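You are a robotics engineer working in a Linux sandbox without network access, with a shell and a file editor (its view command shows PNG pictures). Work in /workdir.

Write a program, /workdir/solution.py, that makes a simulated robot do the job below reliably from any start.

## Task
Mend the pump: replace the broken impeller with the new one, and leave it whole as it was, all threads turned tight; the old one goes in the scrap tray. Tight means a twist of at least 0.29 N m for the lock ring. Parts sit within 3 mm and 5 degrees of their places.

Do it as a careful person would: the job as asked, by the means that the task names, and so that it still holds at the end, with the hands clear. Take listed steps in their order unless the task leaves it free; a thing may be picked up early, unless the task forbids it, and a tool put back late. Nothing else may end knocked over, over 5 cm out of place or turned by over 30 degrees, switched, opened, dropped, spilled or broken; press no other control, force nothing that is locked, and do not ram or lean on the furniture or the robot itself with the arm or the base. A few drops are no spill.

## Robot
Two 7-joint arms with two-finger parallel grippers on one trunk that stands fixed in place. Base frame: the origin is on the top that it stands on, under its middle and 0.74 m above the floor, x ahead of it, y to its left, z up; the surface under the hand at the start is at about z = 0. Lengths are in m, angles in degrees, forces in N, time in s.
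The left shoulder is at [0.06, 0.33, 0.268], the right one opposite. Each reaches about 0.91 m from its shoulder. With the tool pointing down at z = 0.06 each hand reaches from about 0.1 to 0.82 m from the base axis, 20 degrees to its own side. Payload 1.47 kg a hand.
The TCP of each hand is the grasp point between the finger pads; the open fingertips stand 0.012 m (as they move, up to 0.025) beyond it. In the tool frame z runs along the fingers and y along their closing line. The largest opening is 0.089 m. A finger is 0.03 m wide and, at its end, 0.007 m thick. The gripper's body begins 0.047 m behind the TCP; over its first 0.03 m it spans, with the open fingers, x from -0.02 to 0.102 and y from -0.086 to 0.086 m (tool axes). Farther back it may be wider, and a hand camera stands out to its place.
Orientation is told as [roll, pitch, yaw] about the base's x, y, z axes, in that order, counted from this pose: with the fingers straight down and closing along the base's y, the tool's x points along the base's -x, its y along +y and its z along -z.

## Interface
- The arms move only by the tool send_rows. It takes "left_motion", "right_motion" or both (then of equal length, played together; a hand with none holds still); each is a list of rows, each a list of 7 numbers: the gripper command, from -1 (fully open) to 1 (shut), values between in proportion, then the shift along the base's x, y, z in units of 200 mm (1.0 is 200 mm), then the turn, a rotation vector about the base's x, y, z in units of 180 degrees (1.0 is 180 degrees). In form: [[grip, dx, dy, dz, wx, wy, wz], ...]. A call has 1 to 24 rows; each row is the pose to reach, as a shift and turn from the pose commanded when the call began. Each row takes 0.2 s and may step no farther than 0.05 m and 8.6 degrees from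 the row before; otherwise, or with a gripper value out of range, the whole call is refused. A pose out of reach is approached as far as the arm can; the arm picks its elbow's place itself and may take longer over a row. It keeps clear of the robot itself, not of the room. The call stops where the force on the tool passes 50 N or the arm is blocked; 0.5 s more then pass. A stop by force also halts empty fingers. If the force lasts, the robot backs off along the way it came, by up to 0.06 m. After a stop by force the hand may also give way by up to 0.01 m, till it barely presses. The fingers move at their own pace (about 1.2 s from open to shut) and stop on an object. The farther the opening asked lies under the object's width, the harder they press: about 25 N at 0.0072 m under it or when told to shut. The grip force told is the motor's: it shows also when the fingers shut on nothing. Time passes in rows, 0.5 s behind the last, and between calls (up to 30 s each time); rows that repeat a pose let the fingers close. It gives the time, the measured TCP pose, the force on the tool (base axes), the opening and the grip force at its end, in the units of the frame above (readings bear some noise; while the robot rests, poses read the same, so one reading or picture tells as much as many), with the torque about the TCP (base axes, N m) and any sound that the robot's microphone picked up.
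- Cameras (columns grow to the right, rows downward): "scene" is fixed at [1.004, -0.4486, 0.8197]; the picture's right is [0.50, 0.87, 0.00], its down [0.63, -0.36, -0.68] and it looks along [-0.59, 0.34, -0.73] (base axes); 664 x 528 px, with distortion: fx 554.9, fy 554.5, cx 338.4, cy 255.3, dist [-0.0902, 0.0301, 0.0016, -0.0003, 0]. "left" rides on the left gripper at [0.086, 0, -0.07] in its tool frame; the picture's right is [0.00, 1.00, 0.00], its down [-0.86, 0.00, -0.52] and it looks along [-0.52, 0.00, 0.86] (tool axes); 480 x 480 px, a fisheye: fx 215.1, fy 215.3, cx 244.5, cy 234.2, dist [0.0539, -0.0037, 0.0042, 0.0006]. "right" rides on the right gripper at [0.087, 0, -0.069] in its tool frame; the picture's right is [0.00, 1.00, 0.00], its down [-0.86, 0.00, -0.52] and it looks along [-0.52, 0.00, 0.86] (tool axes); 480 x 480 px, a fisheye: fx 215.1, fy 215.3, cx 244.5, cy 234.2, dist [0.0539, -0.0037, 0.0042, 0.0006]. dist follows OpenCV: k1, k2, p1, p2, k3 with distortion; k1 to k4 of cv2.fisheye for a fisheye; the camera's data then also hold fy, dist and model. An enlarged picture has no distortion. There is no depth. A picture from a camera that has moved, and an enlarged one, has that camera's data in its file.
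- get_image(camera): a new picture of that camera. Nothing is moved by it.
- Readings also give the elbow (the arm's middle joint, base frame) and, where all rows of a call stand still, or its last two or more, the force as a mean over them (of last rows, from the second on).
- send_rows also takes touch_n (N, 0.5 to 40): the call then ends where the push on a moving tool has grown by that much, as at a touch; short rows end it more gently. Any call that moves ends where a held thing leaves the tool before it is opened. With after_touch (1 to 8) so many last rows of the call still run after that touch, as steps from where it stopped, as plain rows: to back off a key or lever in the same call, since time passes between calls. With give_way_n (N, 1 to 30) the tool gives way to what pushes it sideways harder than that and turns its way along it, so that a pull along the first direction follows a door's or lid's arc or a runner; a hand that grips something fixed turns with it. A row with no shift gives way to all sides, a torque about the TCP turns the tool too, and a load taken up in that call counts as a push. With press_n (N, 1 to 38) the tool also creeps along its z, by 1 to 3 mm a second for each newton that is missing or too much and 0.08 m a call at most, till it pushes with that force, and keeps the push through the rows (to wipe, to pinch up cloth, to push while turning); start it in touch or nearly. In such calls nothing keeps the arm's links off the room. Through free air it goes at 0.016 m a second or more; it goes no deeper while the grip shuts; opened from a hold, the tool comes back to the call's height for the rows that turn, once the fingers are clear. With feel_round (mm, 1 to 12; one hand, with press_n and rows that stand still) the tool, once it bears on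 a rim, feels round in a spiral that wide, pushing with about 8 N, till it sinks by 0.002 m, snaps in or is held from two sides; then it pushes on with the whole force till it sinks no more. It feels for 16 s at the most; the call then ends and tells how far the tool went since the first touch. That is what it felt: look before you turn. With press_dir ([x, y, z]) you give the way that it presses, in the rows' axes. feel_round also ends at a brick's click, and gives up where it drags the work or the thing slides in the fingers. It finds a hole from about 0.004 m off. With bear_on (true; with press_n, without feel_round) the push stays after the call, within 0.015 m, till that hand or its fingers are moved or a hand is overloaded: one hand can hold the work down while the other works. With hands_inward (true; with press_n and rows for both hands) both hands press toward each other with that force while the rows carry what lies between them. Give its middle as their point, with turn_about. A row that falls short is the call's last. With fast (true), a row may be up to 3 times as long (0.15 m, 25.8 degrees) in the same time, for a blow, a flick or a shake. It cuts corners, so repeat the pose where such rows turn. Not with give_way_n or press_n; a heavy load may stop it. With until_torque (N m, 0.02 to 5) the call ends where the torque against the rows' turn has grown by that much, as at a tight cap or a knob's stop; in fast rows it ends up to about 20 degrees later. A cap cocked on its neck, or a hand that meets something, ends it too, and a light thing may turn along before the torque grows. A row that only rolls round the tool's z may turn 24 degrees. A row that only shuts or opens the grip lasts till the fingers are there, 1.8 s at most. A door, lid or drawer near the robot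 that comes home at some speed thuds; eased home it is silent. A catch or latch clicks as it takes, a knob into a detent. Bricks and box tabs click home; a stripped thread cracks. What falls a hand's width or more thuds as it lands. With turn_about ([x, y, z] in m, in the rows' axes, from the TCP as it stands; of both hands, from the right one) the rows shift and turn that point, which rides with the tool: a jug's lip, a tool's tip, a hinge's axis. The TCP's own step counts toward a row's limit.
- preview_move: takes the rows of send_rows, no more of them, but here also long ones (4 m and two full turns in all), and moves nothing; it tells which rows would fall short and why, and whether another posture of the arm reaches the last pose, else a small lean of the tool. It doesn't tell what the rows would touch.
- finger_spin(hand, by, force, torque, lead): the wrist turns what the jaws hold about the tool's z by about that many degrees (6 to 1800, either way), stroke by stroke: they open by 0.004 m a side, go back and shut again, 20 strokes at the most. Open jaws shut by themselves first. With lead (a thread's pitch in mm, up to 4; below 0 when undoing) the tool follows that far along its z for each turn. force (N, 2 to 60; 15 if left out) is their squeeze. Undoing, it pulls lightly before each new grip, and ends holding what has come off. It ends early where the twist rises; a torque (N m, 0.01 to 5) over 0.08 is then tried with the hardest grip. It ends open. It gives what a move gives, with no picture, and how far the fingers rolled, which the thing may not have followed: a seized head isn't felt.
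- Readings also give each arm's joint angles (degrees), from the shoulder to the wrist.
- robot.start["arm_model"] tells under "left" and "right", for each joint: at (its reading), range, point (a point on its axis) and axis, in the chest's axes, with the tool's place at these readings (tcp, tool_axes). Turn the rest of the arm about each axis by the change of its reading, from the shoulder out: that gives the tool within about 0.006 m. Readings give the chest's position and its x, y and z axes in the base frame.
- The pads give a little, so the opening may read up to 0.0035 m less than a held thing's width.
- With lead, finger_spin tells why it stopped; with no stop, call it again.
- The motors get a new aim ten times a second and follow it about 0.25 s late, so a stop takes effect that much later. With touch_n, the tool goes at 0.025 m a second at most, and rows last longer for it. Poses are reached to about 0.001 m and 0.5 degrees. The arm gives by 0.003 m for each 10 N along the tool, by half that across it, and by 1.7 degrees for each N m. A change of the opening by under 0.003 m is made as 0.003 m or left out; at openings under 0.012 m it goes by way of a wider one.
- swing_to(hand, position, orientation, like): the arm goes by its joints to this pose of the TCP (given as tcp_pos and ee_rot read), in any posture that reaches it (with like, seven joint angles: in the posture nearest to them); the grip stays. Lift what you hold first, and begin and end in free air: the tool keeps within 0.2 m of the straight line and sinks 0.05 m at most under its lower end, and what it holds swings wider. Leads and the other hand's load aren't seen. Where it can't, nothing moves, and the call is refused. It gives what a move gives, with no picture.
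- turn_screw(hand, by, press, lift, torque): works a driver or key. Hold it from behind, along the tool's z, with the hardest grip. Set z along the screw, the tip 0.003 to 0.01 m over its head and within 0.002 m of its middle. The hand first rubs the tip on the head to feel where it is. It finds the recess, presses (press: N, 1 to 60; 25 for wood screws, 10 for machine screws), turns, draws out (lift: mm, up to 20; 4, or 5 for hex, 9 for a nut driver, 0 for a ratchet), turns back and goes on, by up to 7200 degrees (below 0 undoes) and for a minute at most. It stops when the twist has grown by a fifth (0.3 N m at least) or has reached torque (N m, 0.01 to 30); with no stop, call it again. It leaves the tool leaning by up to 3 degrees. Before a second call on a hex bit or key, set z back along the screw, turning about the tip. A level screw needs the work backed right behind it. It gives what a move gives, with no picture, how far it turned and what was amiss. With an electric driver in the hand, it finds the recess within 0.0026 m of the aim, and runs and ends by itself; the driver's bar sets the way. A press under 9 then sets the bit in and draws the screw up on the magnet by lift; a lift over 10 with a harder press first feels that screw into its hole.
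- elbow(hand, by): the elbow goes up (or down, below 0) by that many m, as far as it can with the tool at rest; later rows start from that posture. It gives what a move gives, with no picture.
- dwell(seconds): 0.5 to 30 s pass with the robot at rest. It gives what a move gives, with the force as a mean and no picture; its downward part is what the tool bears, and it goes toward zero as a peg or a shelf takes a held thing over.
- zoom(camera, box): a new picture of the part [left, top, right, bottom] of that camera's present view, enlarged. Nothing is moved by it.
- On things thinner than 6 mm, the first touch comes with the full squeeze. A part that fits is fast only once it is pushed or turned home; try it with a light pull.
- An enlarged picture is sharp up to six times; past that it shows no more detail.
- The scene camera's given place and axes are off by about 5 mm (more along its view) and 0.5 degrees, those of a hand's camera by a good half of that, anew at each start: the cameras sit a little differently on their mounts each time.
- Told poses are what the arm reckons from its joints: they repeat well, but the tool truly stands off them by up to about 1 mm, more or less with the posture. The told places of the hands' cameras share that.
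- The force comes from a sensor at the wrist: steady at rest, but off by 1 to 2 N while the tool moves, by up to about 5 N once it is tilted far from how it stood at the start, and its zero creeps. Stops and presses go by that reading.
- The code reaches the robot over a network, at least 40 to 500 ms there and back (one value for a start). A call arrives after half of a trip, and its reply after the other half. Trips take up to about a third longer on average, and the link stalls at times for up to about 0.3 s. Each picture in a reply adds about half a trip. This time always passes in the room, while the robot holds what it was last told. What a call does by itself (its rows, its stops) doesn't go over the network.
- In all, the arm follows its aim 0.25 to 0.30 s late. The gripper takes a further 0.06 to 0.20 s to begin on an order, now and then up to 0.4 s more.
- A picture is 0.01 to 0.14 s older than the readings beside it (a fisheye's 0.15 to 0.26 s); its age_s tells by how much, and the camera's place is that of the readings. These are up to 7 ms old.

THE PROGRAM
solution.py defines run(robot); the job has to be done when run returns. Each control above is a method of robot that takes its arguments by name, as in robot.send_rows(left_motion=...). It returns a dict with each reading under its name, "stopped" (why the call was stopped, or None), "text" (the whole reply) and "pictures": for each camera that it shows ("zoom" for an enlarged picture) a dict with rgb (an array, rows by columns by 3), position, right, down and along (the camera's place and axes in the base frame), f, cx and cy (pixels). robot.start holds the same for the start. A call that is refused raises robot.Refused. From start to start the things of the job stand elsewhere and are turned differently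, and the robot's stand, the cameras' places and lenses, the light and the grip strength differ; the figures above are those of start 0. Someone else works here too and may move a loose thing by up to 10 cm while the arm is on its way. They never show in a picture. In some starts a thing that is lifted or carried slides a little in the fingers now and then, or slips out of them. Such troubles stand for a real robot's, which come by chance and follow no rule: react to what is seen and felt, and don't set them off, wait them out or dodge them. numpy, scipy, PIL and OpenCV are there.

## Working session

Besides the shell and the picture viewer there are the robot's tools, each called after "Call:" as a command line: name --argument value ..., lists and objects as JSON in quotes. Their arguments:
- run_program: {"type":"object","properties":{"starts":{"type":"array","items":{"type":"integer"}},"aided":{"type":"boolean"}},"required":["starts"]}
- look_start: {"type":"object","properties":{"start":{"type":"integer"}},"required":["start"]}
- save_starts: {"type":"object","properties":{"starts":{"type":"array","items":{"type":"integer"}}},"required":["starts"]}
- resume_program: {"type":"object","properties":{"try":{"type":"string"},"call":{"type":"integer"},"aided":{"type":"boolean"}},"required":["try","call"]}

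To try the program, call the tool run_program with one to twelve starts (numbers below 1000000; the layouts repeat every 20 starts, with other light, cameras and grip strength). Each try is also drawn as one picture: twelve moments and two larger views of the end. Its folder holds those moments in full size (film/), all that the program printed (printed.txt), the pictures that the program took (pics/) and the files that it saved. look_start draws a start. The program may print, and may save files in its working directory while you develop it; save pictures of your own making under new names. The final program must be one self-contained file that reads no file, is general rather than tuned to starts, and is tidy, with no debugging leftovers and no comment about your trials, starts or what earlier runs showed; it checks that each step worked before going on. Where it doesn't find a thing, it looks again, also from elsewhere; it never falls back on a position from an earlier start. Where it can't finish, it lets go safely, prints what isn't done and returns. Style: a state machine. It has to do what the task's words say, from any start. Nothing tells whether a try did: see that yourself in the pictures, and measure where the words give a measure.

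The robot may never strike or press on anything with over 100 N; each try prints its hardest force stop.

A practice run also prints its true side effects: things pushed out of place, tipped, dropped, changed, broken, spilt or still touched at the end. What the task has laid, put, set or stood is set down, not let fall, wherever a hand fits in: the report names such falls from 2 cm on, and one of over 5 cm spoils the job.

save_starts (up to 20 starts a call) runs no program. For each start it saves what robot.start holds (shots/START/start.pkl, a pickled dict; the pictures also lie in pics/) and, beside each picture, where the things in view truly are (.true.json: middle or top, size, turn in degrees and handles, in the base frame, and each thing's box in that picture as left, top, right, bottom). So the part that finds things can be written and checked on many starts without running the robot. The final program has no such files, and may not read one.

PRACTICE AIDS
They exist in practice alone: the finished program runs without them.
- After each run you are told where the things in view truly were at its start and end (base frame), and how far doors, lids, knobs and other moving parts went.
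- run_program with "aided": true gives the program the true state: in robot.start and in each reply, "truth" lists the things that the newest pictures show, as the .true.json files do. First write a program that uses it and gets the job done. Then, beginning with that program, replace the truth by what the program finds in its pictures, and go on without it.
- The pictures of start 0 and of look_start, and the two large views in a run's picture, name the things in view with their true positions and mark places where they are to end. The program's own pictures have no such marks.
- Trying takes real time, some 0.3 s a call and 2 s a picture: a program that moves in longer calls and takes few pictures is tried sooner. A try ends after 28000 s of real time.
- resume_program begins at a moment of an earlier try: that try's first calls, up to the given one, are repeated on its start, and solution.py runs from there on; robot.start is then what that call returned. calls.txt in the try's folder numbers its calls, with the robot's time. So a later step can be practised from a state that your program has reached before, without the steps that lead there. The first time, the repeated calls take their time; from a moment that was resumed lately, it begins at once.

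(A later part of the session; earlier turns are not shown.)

Call:
run_program --starts '[30,31,32,33,34,35,36,37,38,39]' --aided true

```text
start 30: the program ran to its end; ended at 723 s after 464 calls; force stops 0; side effects: none; picture: runs/036_start30/film.png
truly, at the start (base frame, m): new impeller middle [0.148, 0.019, 0.035], turned -154.0 degrees; pump cover middle [0.275, 0.1, 0.108], turned -90.0 degrees; lock ring middle [0.275, 0.1, 0.089], turned -90.0 degrees; broken impeller middle [0.275, 0.1, 0.075], turned -90.0 degrees; pump scrap top [0.275, 0.37, 0.004], turned -90.0 degrees; leaflet middle [0.504, -0.019, 0.133], turned -96.0 degrees; scrap tray middle [0.275, 0.37, 0.015], turned -90.0 degrees; impeller holder middle [0.24, -0.09, 0.009], turned -90.0 degrees
truly, at the end (base frame, m): pump cover middle [0.275, 0.1, 0.108], turned -90.0 degrees; lock ring middle [0.275, 0.1, 0.089], turned -2.0 degrees; broken impeller middle [0.279, 0.361, 0.039], turned -65.0 degrees; pump scrap top [0.275, 0.37, 0.004], turned -90.0 degrees; leaflet middle [0.504, -0.019, 0.133], turned -96.0 degrees; impeller holder middle [0.24, -0.09, 0.009], turned -90.0 degrees; scrap tray middle [0.275, 0.37, 0.015], turned -90.0 degrees
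The pump is mended; its lock ring was turned tight with 0.71 N m.
{'grasp': 6, 'set_down': 2, 'insert': 3, 'screw_on': 5} MB 213 cpu 16

start 31: the program ran to its end; ended at 808 s after 466 calls; force stops 0; side effects: none; picture: runs/036_start31/film.png
truly, at the start (base frame, m): new impeller middle [0.195, -0.051, 0.035], turned 154.0 degrees; pump cover middle [0.225, 0.05, 0.108], turned -90.0 degrees; lock ring middle [0.225, 0.05, 0.089], turned -90.0 degrees; broken impeller middle [0.225, 0.05, 0.075], turned -90.0 degrees; pump scrap top [0.225, 0.32, 0.004], turned -90.0 degrees; leaflet middle [0.543, 0.108, 0.133], turned -89.0 degrees; scrap tray middle [0.225, 0.32, 0.015], turned -90.0 degrees; impeller holder middle [0.19, -0.14, 0.009], turned -90.0 degrees
truly, at the end (base frame, m): pump cover middle [0.226, 0.05, 0.108], turned -89.0 degrees; lock ring middle [0.225, 0.05, 0.089], turned -8.0 degrees; broken impeller middle [0.23, 0.309, 0.039], turned -158.0 degrees; pump scrap top [0.225, 0.32, 0.004], turned -90.0 degrees; impeller holder middle [0.19, -0.14, 0.009], turned -90.0 degrees; leaflet middle [0.543, 0.108, 0.133], turned -89.0 degrees; scrap tray middle [0.225, 0.32, 0.015], turned -90.0 degrees
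The pump is mended; its lock ring was turned tight with 0.51 N m.
{'grasp': 6, 'set_down': 2, 'insert': 3, 'screw_on': 5} MB 218 cpu 15

start 32: the program ran to its end; ended at 705 s after 513 calls; force stops 0; side effects: none; picture: runs/036_start32/film.png
truly, at the start (base frame, m): new impeller middle [0.66, 0.002, 0.035], turned -161.0 degrees; pump cover middle [0.55, -0.075, 0.108], turned 0.0 degrees; lock ring middle [0.55, -0.075, 0.089], turned 0.0 degrees; pump scrap top [0.28, -0.075, 0.004], turned 0.0 degrees; leaflet middle [0.513, 0.177, 0.133], turned 12.0 degrees; scrap tray middle [0.28, -0.075, 0.015], turned 0.0 degrees
truly, at the end (base frame, m): new impeller middle [0.551, -0.075, 0.075], turned -162.0 degrees; pump cover middle [0.549, -0.075, 0.108], turned 4.0 degrees; lock ring middle [0.55, -0.075, 0.089], turned 93.0 degrees; broken impeller middle [0.288, -0.078, 0.039], turned 17.0 degrees; pump scrap top [0.28, -0.075, 0.004], turned 0.0 degrees; leaflet middle [0.513, 0.177, 0.133], turned 12.0 degrees; impeller holder middle [0.74, -0.11, 0.009], turned 0.0 degrees; scrap tray middle [0.28, -0.075, 0.015], turned 0.0 degrees
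The pump is mended; its lock ring was turned tight with 0.56 N m.
{'grasp': 7, 'set_down': 3, 'insert': 3, 'screw_on': 5} MB 213 cpu 17

start 33: the program ran to its end; ended at 877 s after 489 calls; force stops 0; side effects: none; picture: runs/036_start33/film.png
truly, at the start (base frame, m): new impeller middle [0.315, 0.131, 0.035], turned 42.0 degrees; pump cover middle [0.225, 0.05, 0.108], turned -90.0 degrees; lock ring middle [0.225, 0.05, 0.089], turned -90.0 degrees; broken impeller middle [0.225, 0.05, 0.075], turned -90.0 degrees; pump scrap top [0.225, 0.32, 0.004], turned -90.0 degrees; leaflet middle [0.591, 0.115, 0.133], turned -84.0 degrees; scrap tray middle [0.225, 0.32, 0.015], turned -90.0 degrees; impeller holder middle [0.19, -0.14, 0.009], turned -90.0 degrees
truly, at the end (base frame, m): pump cover middle [0.225, 0.051, 0.108], turned -130.0 degrees; lock ring middle [0.225, 0.05, 0.089], turned -103.0 degrees; broken impeller middle [0.228, 0.314, 0.039], turned 24.0 degrees; pump scrap top [0.225, 0.32, 0.004], turned -90.0 degrees; impeller holder middle [0.19, -0.14, 0.009], turned -90.0 degrees; scrap tray middle [0.225, 0.32, 0.015], turned -90.0 degrees; leaflet middle [0.591, 0.115, 0.133], turned -84.0 degrees
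The pump is mended; its lock ring was turned tight with 0.50 N m.
{'grasp': 7, 'set_down': 2, 'insert': 3, 'screw_on': 5, 'back_off': 1} MB 208 cpu 23

start 34: the program ran to its end; ended at 616 s after 461 calls; force stops 0; side effects: none; picture: runs/036_start34/film.png
truly, at the start (base frame, m): new impeller middle [0.134, 0.055, 0.035], turned 168.0 degrees; pump cover middle [0.225, 0.0, 0.108], turned -90.0 degrees; lock ring middle [0.225, 0.0, 0.089], turned -90.0 degrees; pump scrap top [0.225, 0.27, 0.004], turned -90.0 degrees; leaflet middle [0.567, 0.065, 0.133], turned -102.0 degrees; scrap tray middle [0.225, 0.27, 0.015], turned -90.0 degrees
truly, at the end (base frame, m): pump cover middle [0.225, 0.0, 0.108], turned -86.0 degrees; lock ring middle [0.225, 0.0, 0.089], turned 9.0 degrees; broken impeller middle [0.225, 0.258, 0.039], turned -112.0 degrees; pump scrap top [0.225, 0.27, 0.004], turned -90.0 degrees; impeller holder middle [0.19, -0.19, 0.009], turned -90.0 degrees; scrap tray middle [0.225, 0.27, 0.015], turned -90.0 degrees; leaflet middle [0.567, 0.065, 0.133], turned -102.0 degrees
The pump is mended; its lock ring was turned tight with 0.59 N m.
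{'grasp': 6, 'set_down': 2, 'insert': 3, 'screw_on': 5} MB 213 cpu 16

start 35: the program ran to its end; ended at 696 s after 521 calls; force stops 0; side effects: none; picture: runs/036_start35/film.png
truly, at the start (base frame, m): new impeller middle [0.092, 0.018, 0.035], turned -5.0 degrees; pump cover middle [0.225, 0.0, 0.108], turned -90.0 degrees; lock ring middle [0.225, 0.0, 0.089], turned -90.0 degrees; pump scrap top [0.225, 0.27, 0.004], turned -90.0 degrees; leaflet middle [0.586, 0.037, 0.133], turned -94.0 degrees; scrap tray middle [0.225, 0.27, 0.015], turned -90.0 degrees
truly, at the end (base frame, m): pump cover middle [0.225, 0.0, 0.108], turned -86.0 degrees; lock ring middle [0.225, 0.0, 0.089], turned 2.0 degrees; broken impeller middle [0.228, 0.263, 0.039], turned -169.0 degrees; pump scrap top [0.225, 0.27, 0.004], turned -90.0 degrees; impeller holder middle [0.19, -0.19, 0.009], turned -90.0 degrees; scrap tray middle [0.225, 0.27, 0.015], turned -90.0 degrees; leaflet middle [0.586, 0.037, 0.133], turned -94.0 degrees
The pump is mended; its lock ring was turned tight with 0.54 N m.
{'grasp': 7, 'set_down': 3, 'insert': 3, 'screw_on': 5} MB 210 cpu 17

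start 36: the program ran to its end; ended at 648 s after 483 calls; force stops 0; side effects: none; picture: runs/036_start36/film.png
truly, at the start (base frame, m): new impeller middle [0.427, 0.241, 0.035], turned -45.0 degrees; pump cover middle [0.45, 0.075, 0.108], turned -180.0 degrees; lock ring middle [0.45, 0.075, 0.089], turned -180.0 degrees; pump scrap top [0.72, 0.075, 0.004], turned -180.0 degrees; impeller holder middle [0.371, 0.21, 0.009], turned -147.0 degrees; leaflet middle [0.478, -0.282, 0.133], turned -163.0 degrees
truly, at the end (base frame, m): pump cover middle [0.45, 0.075, 0.108], turned 179.0 degrees; lock ring middle [0.45, 0.075, 0.089], turned -97.0 degrees; broken impeller middle [0.719, 0.077, 0.039], turned 162.0 degrees; pump scrap top [0.72, 0.075, 0.004], turned 180.0 degrees; impeller holder middle [0.371, 0.21, 0.009], turned -147.0 degrees; scrap tray middle [0.72, 0.075, 0.015], turned 180.0 degrees; leaflet middle [0.478, -0.282, 0.133], turned -163.0 degrees
The pump is mended; its lock ring was turned tight with 0.71 N m.
{'grasp': 6, 'set_down': 2, 'insert': 3, 'screw_on': 5} MB 208 cpu 16

start 37: the program ran to its end; ended at 896 s after 555 calls; force stops 0; side effects: none; picture: runs/036_start37/film.png
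truly, at the start (base frame, m): new impeller middle [0.079, -0.176, 0.035], turned -106.0 degrees; pump cover middle [0.225, 0.05, 0.108], turned -90.0 degrees; lock ring middle [0.225, 0.05, 0.089], turned -90.0 degrees; broken impeller middle [0.225, 0.05, 0.075], turned -90.0 degrees; pump scrap top [0.225, 0.32, 0.004], turned -90.0 degrees; leaflet middle [0.594, 0.104, 0.133], turned -95.0 degrees; scrap tray middle [0.225, 0.32, 0.015], turned -90.0 degrees; impeller holder middle [0.19, -0.14, 0.009], turned -90.0 degrees
truly, at the end (base frame, m): pump cover middle [0.225, 0.051, 0.108], turned -90.0 degrees; lock ring middle [0.225, 0.05, 0.089], turned 12.0 degrees; broken impeller middle [0.229, 0.311, 0.039], turned 51.0 degrees; pump scrap top [0.225, 0.32, 0.004], turned -90.0 degrees; impeller holder middle [0.19, -0.14, 0.009], turned -90.0 degrees; scrap tray middle [0.225, 0.32, 0.015], turned -90.0 degrees; leaflet middle [0.594, 0.104, 0.133], turned -95.0 degrees
The pump is mended; its lock ring was turned tight with 0.50 N m.
{'grasp': 7, 'set_down': 3, 'insert': 3, 'screw_on': 5} MB 210 cpu 24

start 38: the program ran to its end; ended at 630 s after 461 calls; force stops 0; side effects: none; picture: runs/036_start38/film.png
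truly, at the start (base frame, m): new impeller middle [0.151, -0.056, 0.035], turned -148.0 degrees; pump cover middle [0.275, 0.1, 0.108], turned -90.0 degrees; lock ring middle [0.275, 0.1, 0.089], turned -90.0 degrees; broken impeller middle [0.275, 0.1, 0.075], turned -90.0 degrees; pump scrap top [0.275, 0.37, 0.004], turned -90.0 degrees; scrap tray middle [0.275, 0.37, 0.015], turned -90.0 degrees; leaflet middle [0.577, 0.07, 0.133], turned -102.0 degrees; impeller holder middle [0.24, -0.09, 0.009], turned -90.0 degrees
truly, at the end (base frame, m): pump cover middle [0.275, 0.1, 0.108], turned -89.0 degrees; lock ring middle [0.275, 0.1, 0.089], turned 0.0 degrees; broken impeller middle [0.279, 0.36, 0.039], turned -156.0 degrees; pump scrap top [0.275, 0.37, 0.004], turned -90.0 degrees; impeller holder middle [0.24, -0.09, 0.009], turned -90.0 degrees; leaflet middle [0.577, 0.07, 0.133], turned -102.0 degrees; scrap tray middle [0.275, 0.37, 0.015], turned -90.0 degrees
The pump is mended; its lock ring was turned tight with 0.62 N m.
{'grasp': 6, 'set_down': 2, 'insert': 3, 'screw_on': 5} MB 212 cpu 15

start 39: the program ran to its end; ended at 699 s after 451 calls; force stops 0; side effects: none; picture: runs/036_start39/film.png
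truly, at the start (base frame, m): new impeller middle [0.313, 0.146, 0.035], turned 0.0 degrees; pump cover middle [0.275, 0.05, 0.108], turned -90.0 degrees; lock ring middle [0.275, 0.05, 0.089], turned -90.0 degrees; broken impeller middle [0.275, 0.05, 0.075], turned -90.0 degrees; pump scrap top [0.275, 0.32, 0.004], turned -90.0 degrees; leaflet middle [0.644, 0.108, 0.133], turned -81.0 degrees; scrap tray middle [0.275, 0.32, 0.015], turned -90.0 degrees; impeller holder middle [0.24, -0.14, 0.009], turned -90.0 degrees
truly, at the end (base frame, m): pump cover middle [0.275, 0.051, 0.108], turned -86.0 degrees; lock ring middle [0.275, 0.05, 0.089], turned 0.0 degrees; broken impeller middle [0.274, 0.311, 0.039], turned -43.0 degrees; pump scrap top [0.275, 0.32, 0.004], turned -90.0 degrees; impeller holder middle [0.24, -0.14, 0.009], turned -90.0 degrees; scrap tray middle [0.275, 0.32, 0.015], turned -90.0 degrees; leaflet middle [0.644, 0.108, 0.133], turned -81.0 degrees
The pump is mended; its lock ring was turned tight with 0.48 N m.
{'grasp': 6, 'set_down': 2, 'insert': 3, 'screw_on': 5} MB 207 cpu 16
```

```bash
cd /workdir && python3 brief.py 036_start3{2,3,5,7} | cut -c1-150; grep -l "leant\|was blocked\|passed its limit\|crack" runs/03[56]*/log.txt; for r in runs/03[56]*; do echo -n "${r#runs/} "; awk '/TIGHTEN/{f=1} /CHECK/{f=0} f&&/Tz/{printf "%s(%d) ", $2,$4}' $r/log.txt; echo; done
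```

```text
== 036_start32
 survey measure_pump UNWIND take_stock
   69 [6] #10 lock sc0.97 [548, -77, 87] t1/0 e3: r(0,0,0,0,0) set_down
  218 [5] #14 cover sc0.90 [549, -76, 110] t0/0 e3: r(0,0,0,0,0) set_down
  271 [4] #18 broken sc0.84 [548, -77, 73] t0/0 e4: r(0,-60,0,0,0) scrap
  323 [3] #22 new sc0.97 [657, 3, 34] t0/0 e3: r(0,0,-22,0,0) set_down
  378 [3] #27 new sc0.93 [620, -292, 34] t0/0 e3: r(0,0,0,0,0) insert
  446 [2] #33 cover sc0.88 [410, -200, 25] t0/0 e3: r(0,0,0,0,0) insert
  510 [1] #39 lock sc0.92 [528, -212, 6] t2/0 e6: r(0,0,0,0,0) insert tighten check finish
== 036_start33
 survey measure_pump UNWIND take_stock
  100 [6] #13 lock sc0.99 [226, 53, 87] t0/0 e3: l(0,0,0,0,0) set_down HIGH
  283 [5] #17 cover sc0.88 [227, 53, 109] t0/0 e2: l(0,0,0,0,0) set_down
  352 [4] #21 broken sc0.95 [225, 53, 73] t0/0 e4: l(0,30,0,0,0) scrap
  427 [3] #25 new sc0.95 [316, 133, 34] t0/0 e2: l(0,0,0,0,0) insert UNWIND
  519 [2] #31 cover sc0.90 [372, 240, 25] t0/0 e3: l(0,0,0,0,0)
  550 [2] #35 cover sc0.87 [403, 331, 26] t0/0 e3: l(0,30,0,0,0) insert
  639 [1] #41 lock sc0.94 [350, 3, 6] t1/0 e5: l(0,0,0,0,0) insert tighten check finish
== 036_start35
 survey measure_pump UNWIND take_stock
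   64 [6] #10 lock sc0.97 [226, 1, 88] t1/0 e2: l(0,0,0,0,0) set_down
  209 [5] #14 cover sc0.85 [227, 0, 111] t0/0 e3: l(0,0,0,0,0) set_down HIGH
  265 [4] #18 broken sc0.93 [226, 1, 73] t0/0 e2: l(0,60,0,0,0) scrap
  320 [3] #22 new sc0.86 [93, 18, 36] t0/0 e2: l(0,-30,-22,0,0) set_down
  373 [3] #27 new sc0.95 [370, 228, 35] t0/0 e1: l(0,0,0,0,0) insert
  437 [2] #33 cover sc0.90 [339, 110, 25] t0/0 e3: l(0,0,0,0,0) insert
  501 [1] #39 lock sc0.93 [361, -18, 5] t1/0 e5: l(0,0,0,0,0) insert tighten check finish
== 036_start37
 survey measure_pump UNWIND take_stock
   85 [6] #10 lock sc0.98 [224, 51, 88] t1/0 e2: l(0,0,0,0,0) set_down
  260 [5] #14 cover sc0.88 [224, 50, 110] t0/0 e2: l(0,0,0,0,0) set_down
  323 [4] #18 broken sc0.97 [224, 51, 73] t0/0 e2: l(0,30,0,0,0) scrap
  395 [3] #22 new sc0.73 [77, -176, 34] t1/0 e3: r(0,0,0,0,0) set_down
  490 [3] #27 new sc0.90 [301, -110, 32] t0/0 e4: l(0,0,0,0,0) insert UNWIND
  594 [2] #33 cover sc0.90 [341, 140, 25] t0/0 e2: l(0,0,0,0,0) insert
  667 [1] #39 lock sc0.94 [349, 1, 7] t1/0 e3: l(0,0,0,0,0) insert tighten check finish
035_start20 0.3(97) 0.32(97) 0.34(97) 0.3(97) 0.25(97) 0.18(97) 0.13(97) 0.15(97) 0.23(97) 0.43(96) 0.43(96) 0.33(95) 0.58(95) 
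035_start21 0.19(-101) 0.31(-102) 0.36(-102) 0.42(-103) 0.39(-103) 0.42(-103) 0.36(-103) 0.34(-103) 0.01(-103) 0.3(-103) 0.47(-103) 0.55(-104) 
035_start22 0.36(-5) 0.28(-6) 0.47(-7) 
035_start23 -0.06(3) 0.02(3) 0.15(2) 0.33(1) 0.17(1) 0.13(0) 0.29(0) 0.29(-1) 0.77(-2) 
035_start24 0.25(5) 0.2(4) 0.2(4) 0.3(4) 0.39(3) 0.41(3) 0.4(3) 0.34(3) 0.3(3) 0.02(3) 0.24(3) 0.32(3) 0.5(3) 
035_start25 0.43(1) 0.5(0) 
035_start26 0.29(95) 0.41(94) 0.34(94) 0.41(94) 0.31(94) 0.24(94) 0.14(94) 0.3(94) 0.27(94) 0.4(94) 0.37(93) 0.35(93) 0.58(93) 
035_start27 0.38(-27) 0.4(-28) 0.55(-28) 
035_start28 0.31(0) 0.33(0) 0.56(-1) 
035_start29 0.27(128) 0.22(128) 0.22(128) 0.32(128) 0.17(128) 0.17(128) 0.25(128) 0.37(127) 0.22(127) 0.51(127) 
036_start30 0.4(0) 0.44(-1) 0.38(-1) 0.7(-2) 
036_start31 0.33(-7) 0.51(-8) 
036_start32 0.28(95) 0.24(95) 0.34(95) 0.3(95) 0.29(95) 0.23(95) 0.19(95) 0.24(95) 0.09(95) 0.34(94) 0.37(94) 0.44(93) 0.55(93) 
036_start33 0.38(-102) 0.51(-103) 
036_start34 0.09(12) 0.06(11) 0.21(11) 0.25(10) 0.58(9) 
036_start35 0.21(4) 0.15(4) 0.36(3) 0.34(3) 0.32(3) 0.25(3) 0.24(3) 0.15(3) 0.22(3) 0.22(3) 0.38(3) 0.3(3) 0.39(2) 0.55(2) 
036_start36 0.15(-93) 0.35(-94) 0.38(-95) 0.34(-95) 0.35(-96) 0.26(-97) 0.7(-97) 
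036_start37 0.11(15) -0.01(15) 0.17(14) 0.26(14) 0.19(13) 0.43(12) 0.52(12) 
036_start38 0.26(1) 0.39(0) 0.62(0) 
036_start39 0.21(1) 0.46(0) 0.49(0) 
```

```bash
cd /workdir && ls && wc -l src/*.py && cat build.sh && cat src/d_job.py
```

```text
brief.py
build.sh
dv.py
e1.py
lib0.py
mont.py
off.py
ov.py
pics
runs
shots
solution.py
src
start0
tr.py
view
  180 src/a_base.py
   95 src/aided0.py
  454 src/b_vision.py
  147 src/c_arm.py
   21 src/cam0.py
  789 src/d_job.py
   93 src/dev.py
   16 src/e2.py
   66 src/e3.py
    4 src/e_run.py
   19 src/hook_drop.py
   98 src/motion0.py
 1982 total
#!/bin/bash
# ./build.sh            final program;  ./build.sh dev [hookfile]  with harness
cd /workdir
if [ "$1" = dev ]; then cat src/a_base.py src/b_vision.py src/c_arm.py src/d_job.py src/dev.py $2 > solution.py; else cat src/a_base.py src/b_vision.py src/c_arm.py src/d_job.py src/e_run.py > solution.py; fi
mkdir -p /tmp/chk && cp solution.py /tmp/chk/s.py && cd /tmp/chk && python3 -c "import s" && wc -l s.py


# ---------------------------------------------------------------------------- the job

ASIDE, TRAY, PUMP = "off the pump", "in the scrap tray", "in its place on the pump"
STEPS = [(RING, ASIDE), (COVER, ASIDE), (OLD, TRAY), (NEW, PUMP), (COVER, PUMP), (RING, PUMP)]

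# Heights of a part's foot on its way in: clear of the pump, where the close fit begins, and where it is let go.
Entry = namedtuple("Entry", "above gate rest")
ENTRIES = {NEW: Entry(0.103, 0.075, 0.040), COVER: Entry(0.121, 0.091, 0.085), RING: Entry(0.143, 0.095, 0.0855)}

# A way to take a part: along its axis or across it. A grip across may be rolled about the axis and shifted along it.
Grip = namedtuple("Grip", "across twist lean roll shift", defaults=[0.0, 0.0])

TRAVEL = 0.19          # height of the TCP at which a held part clears the pump
LOOKOUT = 0.33         # height of the TCP at which the hand clears all that is on the table
SWING = 0.42           # height of the TCP at which the arm may change its posture
PINCH = 0.016          # how far beyond the TCP the fingers pinch a part
SPARE = 0.019          # how much wider than a part the fingers open
SNUG = 0.010           # the same for a part that lies or leans, often close to other things
TWISTS = (0, 30, -30, 60, -60, 90, -90, 120, -120)
LEANS = (0, -22, 22, -38)
LEAN_RANGE = (-50.0, 32.0)
STROKE = 130.0         # a stroke on the ring runs between these twists to either side
PITCH = 0.002
HOLDER_HEIGHT = 0.018
HOME = 0.0023          # the ring counts as home this near to the height that it had at first
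TIGHT = 0.29           # the least torque that counts as tight
TORQUE = 0.45          # the torque aimed at
SURE, GOOD, LIKELY = 0.8, 0.65, 0.5      # scores of a fit
MAX_VISITS = 24


class Slipped(Exception):
    """The held part has left the fingers."""


class Blocked(Exception):
    """A move didn't get to its goal."""


class Stuck(Exception):
    """The job can't be finished."""


def lowest_fingertip(frame, gap):
    corners = [(x, side * (gap / 2 + 0.007), fingertip(gap)) for x in (-0.015, 0.015) for side in (-1, 1)]
    return frame.world(np.array(corners))[:, 2].min()


def opening(part, pose):
    """How wide the fingers are to be on their way to the part."""
    return part.width + (SPARE if pose.tilt < 10.0 else SNUG)


class Job:
    """The state machine. Each state is a method that does one thing and returns the next state."""

    def __init__(self, robot):
        self.robot = robot
        readings = Readings(robot)
        self.main, self.helper = Arm(readings, "left"), Arm(readings, "right")
        self.arm = self.main      # the arm at work; the other one is parked
        self.scene = Camera(robot, "scene")
        self.room = Room()
        self.steps = list(STEPS)
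        self.visits = Counter()
        self.pump = None          # the pump's axis, on the table
        self.tray = None
        self.known = {}           # where each part was last seen or put
        self.held = None          # the held part's pose in the tool's frame
        self.bad_spots = []       # spots on the table that are not to be used again
        self.tried_grips = []     # grips, each with the place where it was tried
        self.retakes = 0          # tries left to pick up a part that has fallen to where it belongs
        self.idle_torque = 0.0    # what the wrist reads about the vertical with open fingers
        self.torque = 0.0         # the most that it has felt in the present stroke on the ring

    @property
    def part(self):
        return self.steps[0][0] if self.steps else RING

    def run(self):
        state, trouble = self.survey, None
        while state and not trouble:
            self.visits[len(self.steps), state.__name__] += 1
            try:
                if max(self.visits.values()) > MAX_VISITS:
                    raise Stuck(f"too many tries to {state.__name__.replace('_', ' ')}")
                state = state()
            except Slipped:
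                state = self.recover
            except (Blocked, self.robot.Refused):
                state = self.back_off
            except Stuck as reason:
                trouble = reason
        if trouble:
            self.give_up(trouble)

    # ------------------------------------------------------------------------ states

    def survey(self):
        """Find the pump, give the work to the arm on its side and park the other one."""
        for arm in (self.main, self.helper):
            self.room.add(arm.camera.first)
        pose = self.known[CLOSED] = self.find(CLOSED)
        if (pose.foot[1] < -0.02) == (self.main.side == "left"):
            self.main, self.helper = self.helper, self.main
        self.take_over(self.main)
        return self.measure_pump

    def measure_pump(self):
        """Look round from over the pump, then measure its axis and the camera's place from all sides."""
        arm, pose = self.arm, self.known[CLOSED]
        arm.fingers(MAX_GAP)
        self.unwind()
        twist = 120.0 * arm.sense
        views = []
        for height in (LOOKOUT, 0.2, 0.128):
            for share in (1, 0, -1):
                self.travel(arm.frame(at(pose.foot, height), share * twist), direct=share != 1 or height < TRAVEL)
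                arm.wait()
                if height == LOOKOUT:
                    self.look_round(arm.camera)
                else:
                    views.append(arm.camera.close_up(CLOSED.middle(pose), 0.055))
            twist = -twist
            if height > TRAVEL:
                pose = self.sight(CLOSED, arm.camera, CLOSED.middle(pose)).pose
                if pose is None:
                    return self.survey
                pose = Pose(at(pose.foot, CLOSED.seat), UP)
        pose, score = calibrate(views, pose)
        if score < GOOD:
            return self.measure_pump
        self.pump = self.room.middle = at(pose.foot, 0.0)
        self.known = {part: Pose(at(self.pump, part.seat), UP) for part in (RING, COVER, OLD)}
        return self.take_stock

    def take_stock(self):
        """Before the pump is opened, see that the spare part is there, and where."""
        self.known[NEW] = self.find(NEW)
        return self.locate

    def locate(self):
        """See where the present step's part is, and tick the step off if it has been put where it belongs."""
        part, goal = self.steps[0]
        pose = self.known[part] = self.find(part)
        if not self.has_arrived(part, pose, goal):
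            return self.grasp
        if self.retakes and goal != ASIDE:
            self.retakes -= 1
            return self.grasp
        self.retakes = 0
        self.steps.pop(0)
        return self.locate if self.steps else self.screw_on

    def grasp(self):
        """Come down on the part, looking on the way that it is still there, and shut the fingers on it."""
        part, pose = self.part, self.known[self.part]
        grip = self.choose_grip(part, pose)
        if grip is None:
            if not self.retakes:
                raise Stuck(f"the {part.name} is out of reach")
            self.retakes = 0
            return self.locate
        arm = self.arm
        arm.fingers(opening(part, pose))
        for last in (False, True):
            hover, goal = self.grip_frames(part, pose, grip)
            if last:
                if not hover.is_like(arm.aim, 0.02, 20.0):
                    return self.back_off
                if self.move(hover, 0.005, touch_n=6):
                    raise Blocked
                arm.settle()
                if self.move(goal, 0.004, touch_n=5):
                    if norm(arm.tool.pos - goal.pos) > 0.006:
                        raise Blocked
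                    self.move(arm.aim.moved(UP * 0.0015))
            elif self.travel(hover):
                raise Blocked
            if not self.is_seated(part, pose):
                seen = self.sight(part, arm.camera, part.middle(pose), pose, thorough=False).pose
                if seen is None or not self.is_near(part, seen, pose, 0.004 if last else 0.015):
                    return self.back_off
                pose = self.known[part] = seen
        arm.settle()
        if not self.shut_on(part):
            return self.back_off
        return self.unscrew if part is RING and self.is_seated(part, pose) else self.lift

    def unscrew(self):
        """Pull lightly at the ring; as long as it holds, undo it by another stroke."""
        arm = self.arm
        grip, before = arm.aim, arm.tool.pos[2]
        arm.play([grip.moved(UP * 0.003)] * 4)
        if arm.tool.pos[2] - before > 0.002:
            self.known[RING] = Pose(at(self.pump, arm.tool.pos[2] - RING.hold), UP)
            return self.lift
        self.move(grip)
        arm.fingers(RING.width + SPARE)
        self.move(arm.frame(grip.pos, -STROKE))
        arm.settle()
        if not self.shut_on(RING):
            return self.back_off
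        height = min(grip.pos[2] + PITCH * STROKE / 180, ENTRIES[RING].rest + RING.hold + 0.001)
        self.move(arm.frame(at(grip.pos, height), STROKE))
        return self.unscrew

    def lift(self):
        """Ease the part up and out, and bring it to the height for carrying."""
        start = self.arm.aim
        self.held = self.known[self.part].within(self.arm.tool)
        if self.move(start.moved(UP * 0.02), 0.004, touch_n=12):
            self.move(start)
            self.held = None
            return self.back_off
        self.move(start.moved(UP * 0.055), 0.01)
        self.move(start.at_height(TRAVEL), 0.02)
        return self.inspect

    def inspect(self):
        """Look at how the part sits in the fingers and decide where it goes."""
        goal = self.steps[0][1]
        measured = self.measure_grip()
        if goal == TRAY:
            return self.scrap
        if goal == PUMP and measured and self.arm is self.main and self.is_straight():
            return self.insert
        return self.set_down

    def set_down(self):
        """Put the part on a free spot of the table: upright if this grip allows, else so that the next one can."""
        lean, upright = self.resting_lean()
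        spots = [(spot, twist, rank / 6) for rank, spot in enumerate(self.free_spots()) for twist in TWISTS]
        frames = [self.placing(spot, 0.0, twist, lean) for spot, twist, _ in spots]
        choice = None
        if not upright:
            plans = [self.with_regrip(frame) for frame in frames]
            costs = [cost + abs(self.arm.twist_of(plan[-1])) / 100 for plan, (_, _, cost) in zip(plans, spots)]
            choice = self.easiest(plans, costs, tries=40)
        if choice is None:
            choice = self.easiest([[frame] for frame in frames], [cost + abs(twist) / 300 for _, twist, cost in spots])
        if choice is None:
            if not self.arm.is_wound_up:
                raise Stuck("there is no free spot on the table within reach")
            self.unwind()
            return self.inspect
        self.bad_spots.append(spots[choice][0])
        self.travel(frames[choice].moved(UP * 0.03))
        self.lower_onto(0.0)
        if upright:
            self.bad_spots.pop()
        return self.let_go

    def scrap(self):
        """Put the part down in the tray, looking on the way that the tray is still there."""
        lean, _ = self.resting_lean()
        frame = self.tray and self.tray_frame(self.held, lean)
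        if frame is None:
            return self.set_down
        spot = self.part.middle(self.held.out_of(frame))
        for goal in (frame.at_height(TRAVEL), frame.moved(UP * (Tray.HEIGHT + 0.012))):
            self.travel(goal)
            self.tray = Tray.seen_in(self.arm.camera.wide())
            if self.tray is None or self.tray.depth(spot) < 0.022:
                return self.back_off
        self.lower_onto(Tray.FLOOR)
        return self.let_go

    def insert(self):
        """One try at lowering the part into its place. If it lands on the rim, feel round for the way in."""
        arm, part, entry = self.arm, self.part, ENTRIES[self.part]
        centre = (self.pump + at(self.known[COVER].foot, 0.0)) / 2 if part is RING else self.pump
        self.travel(self.placing(centre, entry.above, 0.0, self.held_angle()))
        if not (self.measure_grip() and self.is_straight()):
            return self.set_down
        above = self.placing(centre, entry.above, 0.0, self.held_angle())
        self.move(above, 0.01)
        arm.settle()
        for height in entry.gate + np.array([0.016, 0.012, 0.008, 0.005, 0.002]):
            foot = self.held.out_of(arm.tool).foot
            if self.move(arm.aim.moved(at(0.6 * (centre - foot), height - foot[2])), 0.003, touch_n=4):
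                break
        else:
            depth = self.sink(entry)
            if depth > entry.gate - 0.003:
                self.move(arm.aim, press_n=6, feel_round=3)
                depth = self.sink(entry)
            if depth < entry.gate - 0.004:
                return self.let_go
        self.move(arm.aim.at_height(above.pos[2]), 0.006)
        return self.set_down if self.visits[len(self.steps), "insert"] % 4 == 0 else self.insert

    def let_go(self):
        self.known[self.part] = self.held.out_of(self.arm.tool)
        self.held, self.retakes = None, 0
        self.arm.fingers(self.part.width + SPARE)
        self.move(self.arm.aim.moved(UP * 0.04), 0.01)
        self.rise()
        return self.locate

    def screw_on(self):
        """One stroke of doing the ring up: briskly while it is far from home, then slowly till the twist rises."""
        arm = self.main
        arm.fingers(RING.width + SPARE)
        self.take_over(arm)
        start = arm.frame(at(self.pump, self.known[RING].foot[2] + RING.hold), STROKE)
        if self.travel(start, direct=apart(arm.aim.pos, self.pump) < 0.004):
            raise Blocked
        arm.settle()
        left = self.ring_height()
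        if left is None or left > 0.004 and self.visits[0, "screw_on"] % 7 == 0:
            return self.refit
        self.idle_torque, self.torque = arm.read("wrist_torque")[2], 0.0
        if not self.shut_on(RING):
            return self.back_off
        near_home = left < HOME
        if self.move(arm.frame(start.pos, -STROKE), turn_step=1.0 if near_home else 8.0, press_n=4, until_torque=0.2):
< truncated lines 355-556 >
...dth + SPARE
        totals = [cost + max(self.crowding(frame, gap) for frame in plan) for plan, cost in zip(plans, costs)]
        for index in np.argsort(totals)[:tries]:
            first, *rest = plans[index]
            if self.arm.reaches(self.route(first) + rest):
                return index
        return None

    def grips(self, pose):
        """The ways to take the present part in this pose, each with its cost."""
        if pose.tilt > 160.0:
            return [(Grip(False, twist, LEAN_RANGE[0]), abs(twist) / 300) for twist in TWISTS]
        along = [(Grip(False, twist, lean), abs(twist) / 300 + abs(lean) / 7) for lean in LEANS for twist in TWISTS]
        ways = [(0, 0, 2.5), (180, 0, 3.0), (0, -22, 4.0), (180, -22, 4.0), (0, 22, 4.0), (180, 22, 4.0)]
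        if pose.tilt > 35.0:
            along, ways = [], [(0, LEAN_RANGE[0], 5.0 if self.steps[0][1] == TRAY else 0.0)] + ways
        shifts = (0.0, 0.009, -0.004 if pose.tilt > 50.0 else -0.009)
        across = [(Grip(True, twist, lean, roll, shift), cost + abs(roll) / 10 + 200 * abs(shift))
                  for twist, lean, cost in ways for roll in (0, 25, -25) for shift in shifts]
        return along + across if pose.tilt > 10.0 else along

    def grip_frames(self, part, pose, grip):
        """The tool's frame from which it sets out to take the part, and the one in which it shuts on it."""
        if grip.across:
            roll = turn(pose.axis * grip.roll)
            way, rot = roll @ UP, roll @ tool_axes(heading(pose.axis) + grip.twist, grip.lean)
            pinch = pose.point(part.hold - 0.013) + grip.shift * unit(at(pose.axis, 0.0))
            goal = Frame(pinch - PINCH * rot[:, 2], rot)
        elif pose.tilt > 90.0:
            way, goal = UP, self.arm.frame(pose.point(part.hold - 0.013), grip.twist, grip.lean)
            goal = goal.moved(-PINCH * goal.rot[:, 2])
        else:
            way = UP if pose.tilt < 5.0 else pose.axis
            goal = self.arm.frame(pose.point(part.hold - PINCH) + way * PINCH, grip.twist, grip.lean)
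            goal = Frame(goal.pos, swing(UP, way) @ goal.rot)
        gap = opening(part, pose)
        floor = max(part.lowest(pose), HOUSING.height if part in (OLD, NEW) and self.is_seated(part, pose) else 0.0)
        goal = goal.moved(way * max(0.0, floor + 0.002 - lowest_fingertip(goal, gap if grip.roll else part.width)) / way[2])
        return [goal.moved(way * (part.highest(pose) + 0.01 - lowest_fingertip(goal, gap)) / way[2]), goal]

    def choose_grip(self, part, pose):
        """Choose the arm, and give the grip with which it is to take the part; None if neither arm reaches it."""
        for_tray = self.steps[0][1] == TRAY
        if for_tray and self.tray is None and not any(self.look_round(camera) and self.tray for camera in self.lookouts()):
            raise Stuck("the scrap tray is nowhere to be seen")
        grips, place = self.grips(pose), part.middle(pose)
        tried = [grip for grip, where in self.tried_grips if norm(where - place) < 0.02]
        for arm in (self.main, self.helper):
            self.take_over(arm)
            plans = [self.grip_frames(part, pose, grip) for grip, _ in grips]
            plans = [[hover, goal, goal.at_height(TRAVEL)] for hover, goal in plans]
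            costs = [cost + sum(np.equal(grip, other).sum() + 2 * (grip == other) for other in tried)
                     for grip, cost in grips]
            if for_tray and pose.tilt < 35.0:
                suited = [lean for lean in LEANS[:2] if self.tray_frame(Pose(UP * part.hold, -UP), lean)]
                costs = [cost + 20 * (not grip.across and grip.lean not in suited) for cost, (grip, _) in zip(costs, grips)]
            choice = self.easiest(plans, costs, gap=opening(part, pose))
            if choice is not None:
                self.tried_grips.append((grips[choice][0], place))
                return grips[choice][0]
        return None

    def with_regrip(self, frame):
        """The plan to put the held part down with the tool in this frame, and to take it again in the best way."""
        pose = self.held.out_of(frame)
        grip, _ = min(self.grips(pose), key=lambda option: option[1])
        hover, goal = self.grip_frames(self.part, pose, grip)
        return [frame, frame.at_height(TRAVEL), hover.at_height(TRAVEL), goal]

    def held_angle(self):
        """The lean of the tool that would make the held part upright."""
        return math.degrees(math.atan2(-self.held.axis[0], -self.held.axis[2]))

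    def is_straight(self):
        """Whether the held part lies along the tool and is gripped well enough to be fitted."""
        return abs(self.held_angle()) < 7.0 and abs(self.held.foot[2] - self.part.hold - 0.003) < 0.009

    def resting_lean(self):
        """The lean with which to put the held part down, and whether it then ends upright."""
        angle = self.held_angle()
        for rest in self.part.rests:
            wanted = angle - math.copysign(rest, angle)
            lean = float(np.clip(wanted, *LEAN_RANGE))
            if abs(wanted - lean) <= self.part.rock:
                return lean, rest == 0.0
        return lean, False

    def placing(self, point, floor, twist, lean, held=None):
        """The tool's frame that has the held part's middle over the point and its lowest edge on the floor."""
        frame = self.arm.frame(point, twist, lean)
        pose = (held or self.held).out_of(frame)
        return frame.moved(at(point - self.part.middle(pose), floor - self.part.lowest(pose)))

    def tray_frame(self, held, lean):
        """A frame within reach that puts a part held like that into the tray, as near its middle as can be."""
        inward = unit(self.arm.shoulder - self.tray.centre)
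        for shift in (0.0, 0.015, -0.015, 0.03, -0.03, 0.042):
            spot = self.tray.centre + inward * shift
            if self.tray.depth(spot) > 0.028:
                frames = [self.placing(spot, Tray.FLOOR, twist, lean, held) for twist in TWISTS]
                choice = self.easiest([[frame] for frame in frames], [abs(twist) / 100 for twist in TWISTS], tries=2)
                if choice is not None:
                    return frames[choice]
        return None

    def free_spots(self):
        """Spots on the bare table with room round them, handy for the main arm, best first."""
        grid = table_grid(0.01, 0.01)
        room = self.clearance(grid)
        merit = np.minimum(room, 0.085) - 0.15 * apart(grid, self.pump)
        for arm in (self.main, self.arm):
            merit -= 0.6 * np.maximum(abs(apart(grid, arm.shoulder) - 0.43) - 0.14, 0.0)
        merit -= 0.4 * np.maximum(0.2 - grid[..., 0], 0.0) + 0.4 * np.maximum(-self.arm.sense * grid[..., 1] - 0.08, 0.0)
        usable = room > 0.045
        for spot in self.bad_spots:
            usable &= apart(grid, spot) > 0.05
        for _ in range(14):
            if usable.any():
                spot = at(grid[usable][merit[usable].argmax()], 0.0)
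                usable &= apart(grid, spot) > 0.05
                yield spot

    # ------------------------------------------------------------------------ looking

    def is_seated(self, part, pose):
        """Whether the part sits straight on the pump's axis, no higher than where it is let go."""
        rest = ENTRIES[part].rest if part in ENTRIES else part.seat
        return apart(part.middle(pose), self.pump) < 0.004 and pose.foot[2] < rest + 0.0035 and pose.tilt < 4.5

    def has_arrived(self, part, pose, goal):
        if goal == PUMP:
            return self.is_seated(part, pose)
        if goal == ASIDE:
            return part.lowest(pose) < 0.03
        return self.tray is not None and self.tray.depth(part.middle(pose)) > 0.008 and part.lowest(pose) < 0.015

    @staticmethod
    def is_near(part, pose, other, distance):
        return norm(part.middle(pose) - part.middle(other)) < distance and angle_between(pose.axis, other.axis) < 12.0

    def hiding(self, part):
        """The solids behind which some of the part may be hidden."""
        if self.pump is None:
            return []
        return [(HOUSING, Pose(self.pump, UP))] + [
            (other, pose) for other, pose in self.known.items() if other is not part and part is not CLOSED]

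    def look_round(self, camera):
        view = camera.wide()
        if camera.arm:
            self.room.add(view)
            self.tray = Tray.seen_in(view) or self.tray
        return view

    def lookouts(self, near=None):
        """Bring one camera after another to a new view of the table."""
        if self.pump is None:
            yield from (self.main.camera, self.helper.camera, self.scene)
        centre = TABLE_MIDDLE if self.pump is None else self.pump
        around = [centre + 0.17 * turn(UP * bearing)[:, 0] for bearing in (-90, 90, 180, 0)]
        plan = [(near, 0), (near, 110)] if near is not None else []
        plan += [(centre, twist) for twist in (0, 110, -110)] + [(point, twist) for point in around for twist in (0, 110)]
        first = max(self.visits[len(self.steps), "locate"] - 2, 0) % 5
        for arm in (self.main, self.helper):
            self.take_over(arm)
            for point, twist in plan[first:] + plan[:first]:
                frame = arm.frame(at(point, LOOKOUT), twist * arm.sense)
                cramped = frame.pos[0] < 0.1 or arm is self.helper and apart(point, arm.shoulder) < 0.45
                if not cramped and arm.reaches(self.route(frame)):
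                    self.travel(frame)
                    yield arm.camera
            yield self.scene

    def find(self, part):
        """The part's pose: looked for where it was last known, then all over the table, less fussily as it goes on."""
        last = self.known.get(part)
        near = last and part.middle(last)
        if last and apart(near, self.arm.aim.pos) < 0.05:
            seen = self.sight(part, self.arm.camera, near, last)
            if seen.score > GOOD:
                self.look_round(self.arm.camera)
                return seen.pose
        for count, camera in enumerate(self.lookouts(near)):
            view = self.look_round(camera)
            leads = [(near, last)] if last else []
            leads += [(place, None) for place in likely_places(part, view, 0.1 if part is CLOSED else 0.03, 4)]
            for place, expected in leads:
                seen = self.sight(part, camera, place, expected)
                if seen.score > GOOD - 0.015 * count and seen.pose and not self.is_print(part, seen.pose):
                    return seen.pose
        raise Stuck(f"the {part.name} is nowhere to be seen")

    def is_print(self, part, pose):
        """Whether what looks like the part on the table can only be a picture of it on the leaflet."""
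        return part.lowest(pose) < 0.03 and self.room.is_covered(part.middle(pose))

    def guesses(self, part, view, point, expected):
        """Rounds of groups of poses that the part may have near the line of sight to the point.

        The usual ones come first. With each round comes the handicap that its fits have to make up for.
        """
        def on(floor, tilt=0.0, step=360.0):
            bearings = np.arange(0.0, 360.0, step) if 0.0 < tilt < 180.0 else [0.0]
            axes = [turn(UP * bearing) @ turn([0.0, tilt, 0.0]) @ UP for bearing in bearings]
            return [view.onto_floor(part, part.centred(point, axis), floor) for axis in axes]

        yield 0.0, [[expected] if expected else on(part.seat if part is CLOSED else 0.0)]
        if part is CLOSED:
            return
        floors, seats = [HOLDER_HEIGHT], []
        if apart(part.middle(on(0.08)[0]), self.pump) < 0.07:
            floors += [0.075, HOUSING.height]
            seats = [[Pose(at(self.pump, z), UP)] for z in {part.seat, *ENTRIES.get(part, (0.075,))[-2:]}]
        yield 0.02, seats + [on(0.0, tilt, 7.5) for tilt in part.rests]
        yield 0.12, ([on(floor, tilt, 15.0) for floor in floors for tilt in part.rests]
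                     + [on(floor, tilt, 450.0 / tilt) for floor in (0.0, *floors) for tilt in (15.0, 30.0, 45.0, 60.0)])

    def sight(self, part, camera, point, expected=None, thorough=True):
        """Take a close look at a point. Gives the part's pose if it is there, and how sure that is."""
        if camera.arm:
            camera.arm.wait(1)
        view = camera.close_up(point, 0.065 if thorough else 0.05)
        best = Fit(None, LIKELY)
        for handicap, groups in self.guesses(part, view, point, expected) if view else ():
            pose, score = best_fit(part, view, groups, [0.01, 0.01, 0.005, 4.0, 4.0, 4.0], 0.03,
                                   others=self.hiding(part), enough=45)
            if score - handicap > best.score and part.lowest(pose) > -0.012:
                best = Fit(pose, score - handicap)
            if best.score > SURE or not thorough:
                break
        if best.pose is None:
            return Fit(None, 0.0)
        if camera is not self.main.camera and part.lowest(best.pose) < 0.011:
            return Fit(view.onto_floor(part, best.pose, 0.0), best.score)
        return best

    def measure_grip(self):
        """Look at where the held part sits between the fingers. Gives whether that could be made out."""
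        self.arm.wait(1)
        part, tool = self.part, self.arm.tool
        view = self.arm.camera.close_up(part.middle(self.held.out_of(tool)), 0.047)
        if view is None:
            return False
        pinch = UP * PINCH
        centred = self.held.moved(-pinch - [0.0, part.middle(self.held)[1], 0.0])
        best = Fit(None, LIKELY)
        for shifts, tilts in (((0.0,), (0.0,)), ((-0.006, -0.003, 0.0, 0.003, 0.006), (-20.0, -10.0, 0.0, 10.0, 20.0))):
            groups = [[centred.out_of(Frame(pinch + [shift, 0.0, 0.0], turn([0.0, tilt, 0.0]))).out_of(tool)
                       for tilt in tilts] for shift in shifts]
            fit = best_fit(part, view, groups, [0.001, 0.005, 0.005, 3.0, 1.0, 1.0], 0.015,
                           tool.rot[:, [1, 2, 0]], self.hiding(part))
            best = max(best, fit, key=by_score)
            if best.score > SURE:
                break
        if best.pose:
            self.held = best.pose.within(tool)
        return best.pose is not None

    def ring_height(self):
        """How far the ring on the pump stands over its seat, or None if it isn't seen to sit straight there."""
        last = Pose(at(self.pump, self.known[RING].foot[2]), UP)
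        self.arm.wait(1)
        view = self.arm.camera.close_up(RING.middle(last), 0.047)
        pose, score = best_fit(RING, view, [[last]], [0.0005, 0.003, 0.0005, 2.0, 2.0, 2.0], 0.008,
                               self.arm.tool.rot[:, [1, 2, 0]], self.hiding(RING))
        if score < LIKELY or pose.tilt > 4.5:
            return None
        self.known[RING] = pose
        return pose.foot[2] - RING.seat
```

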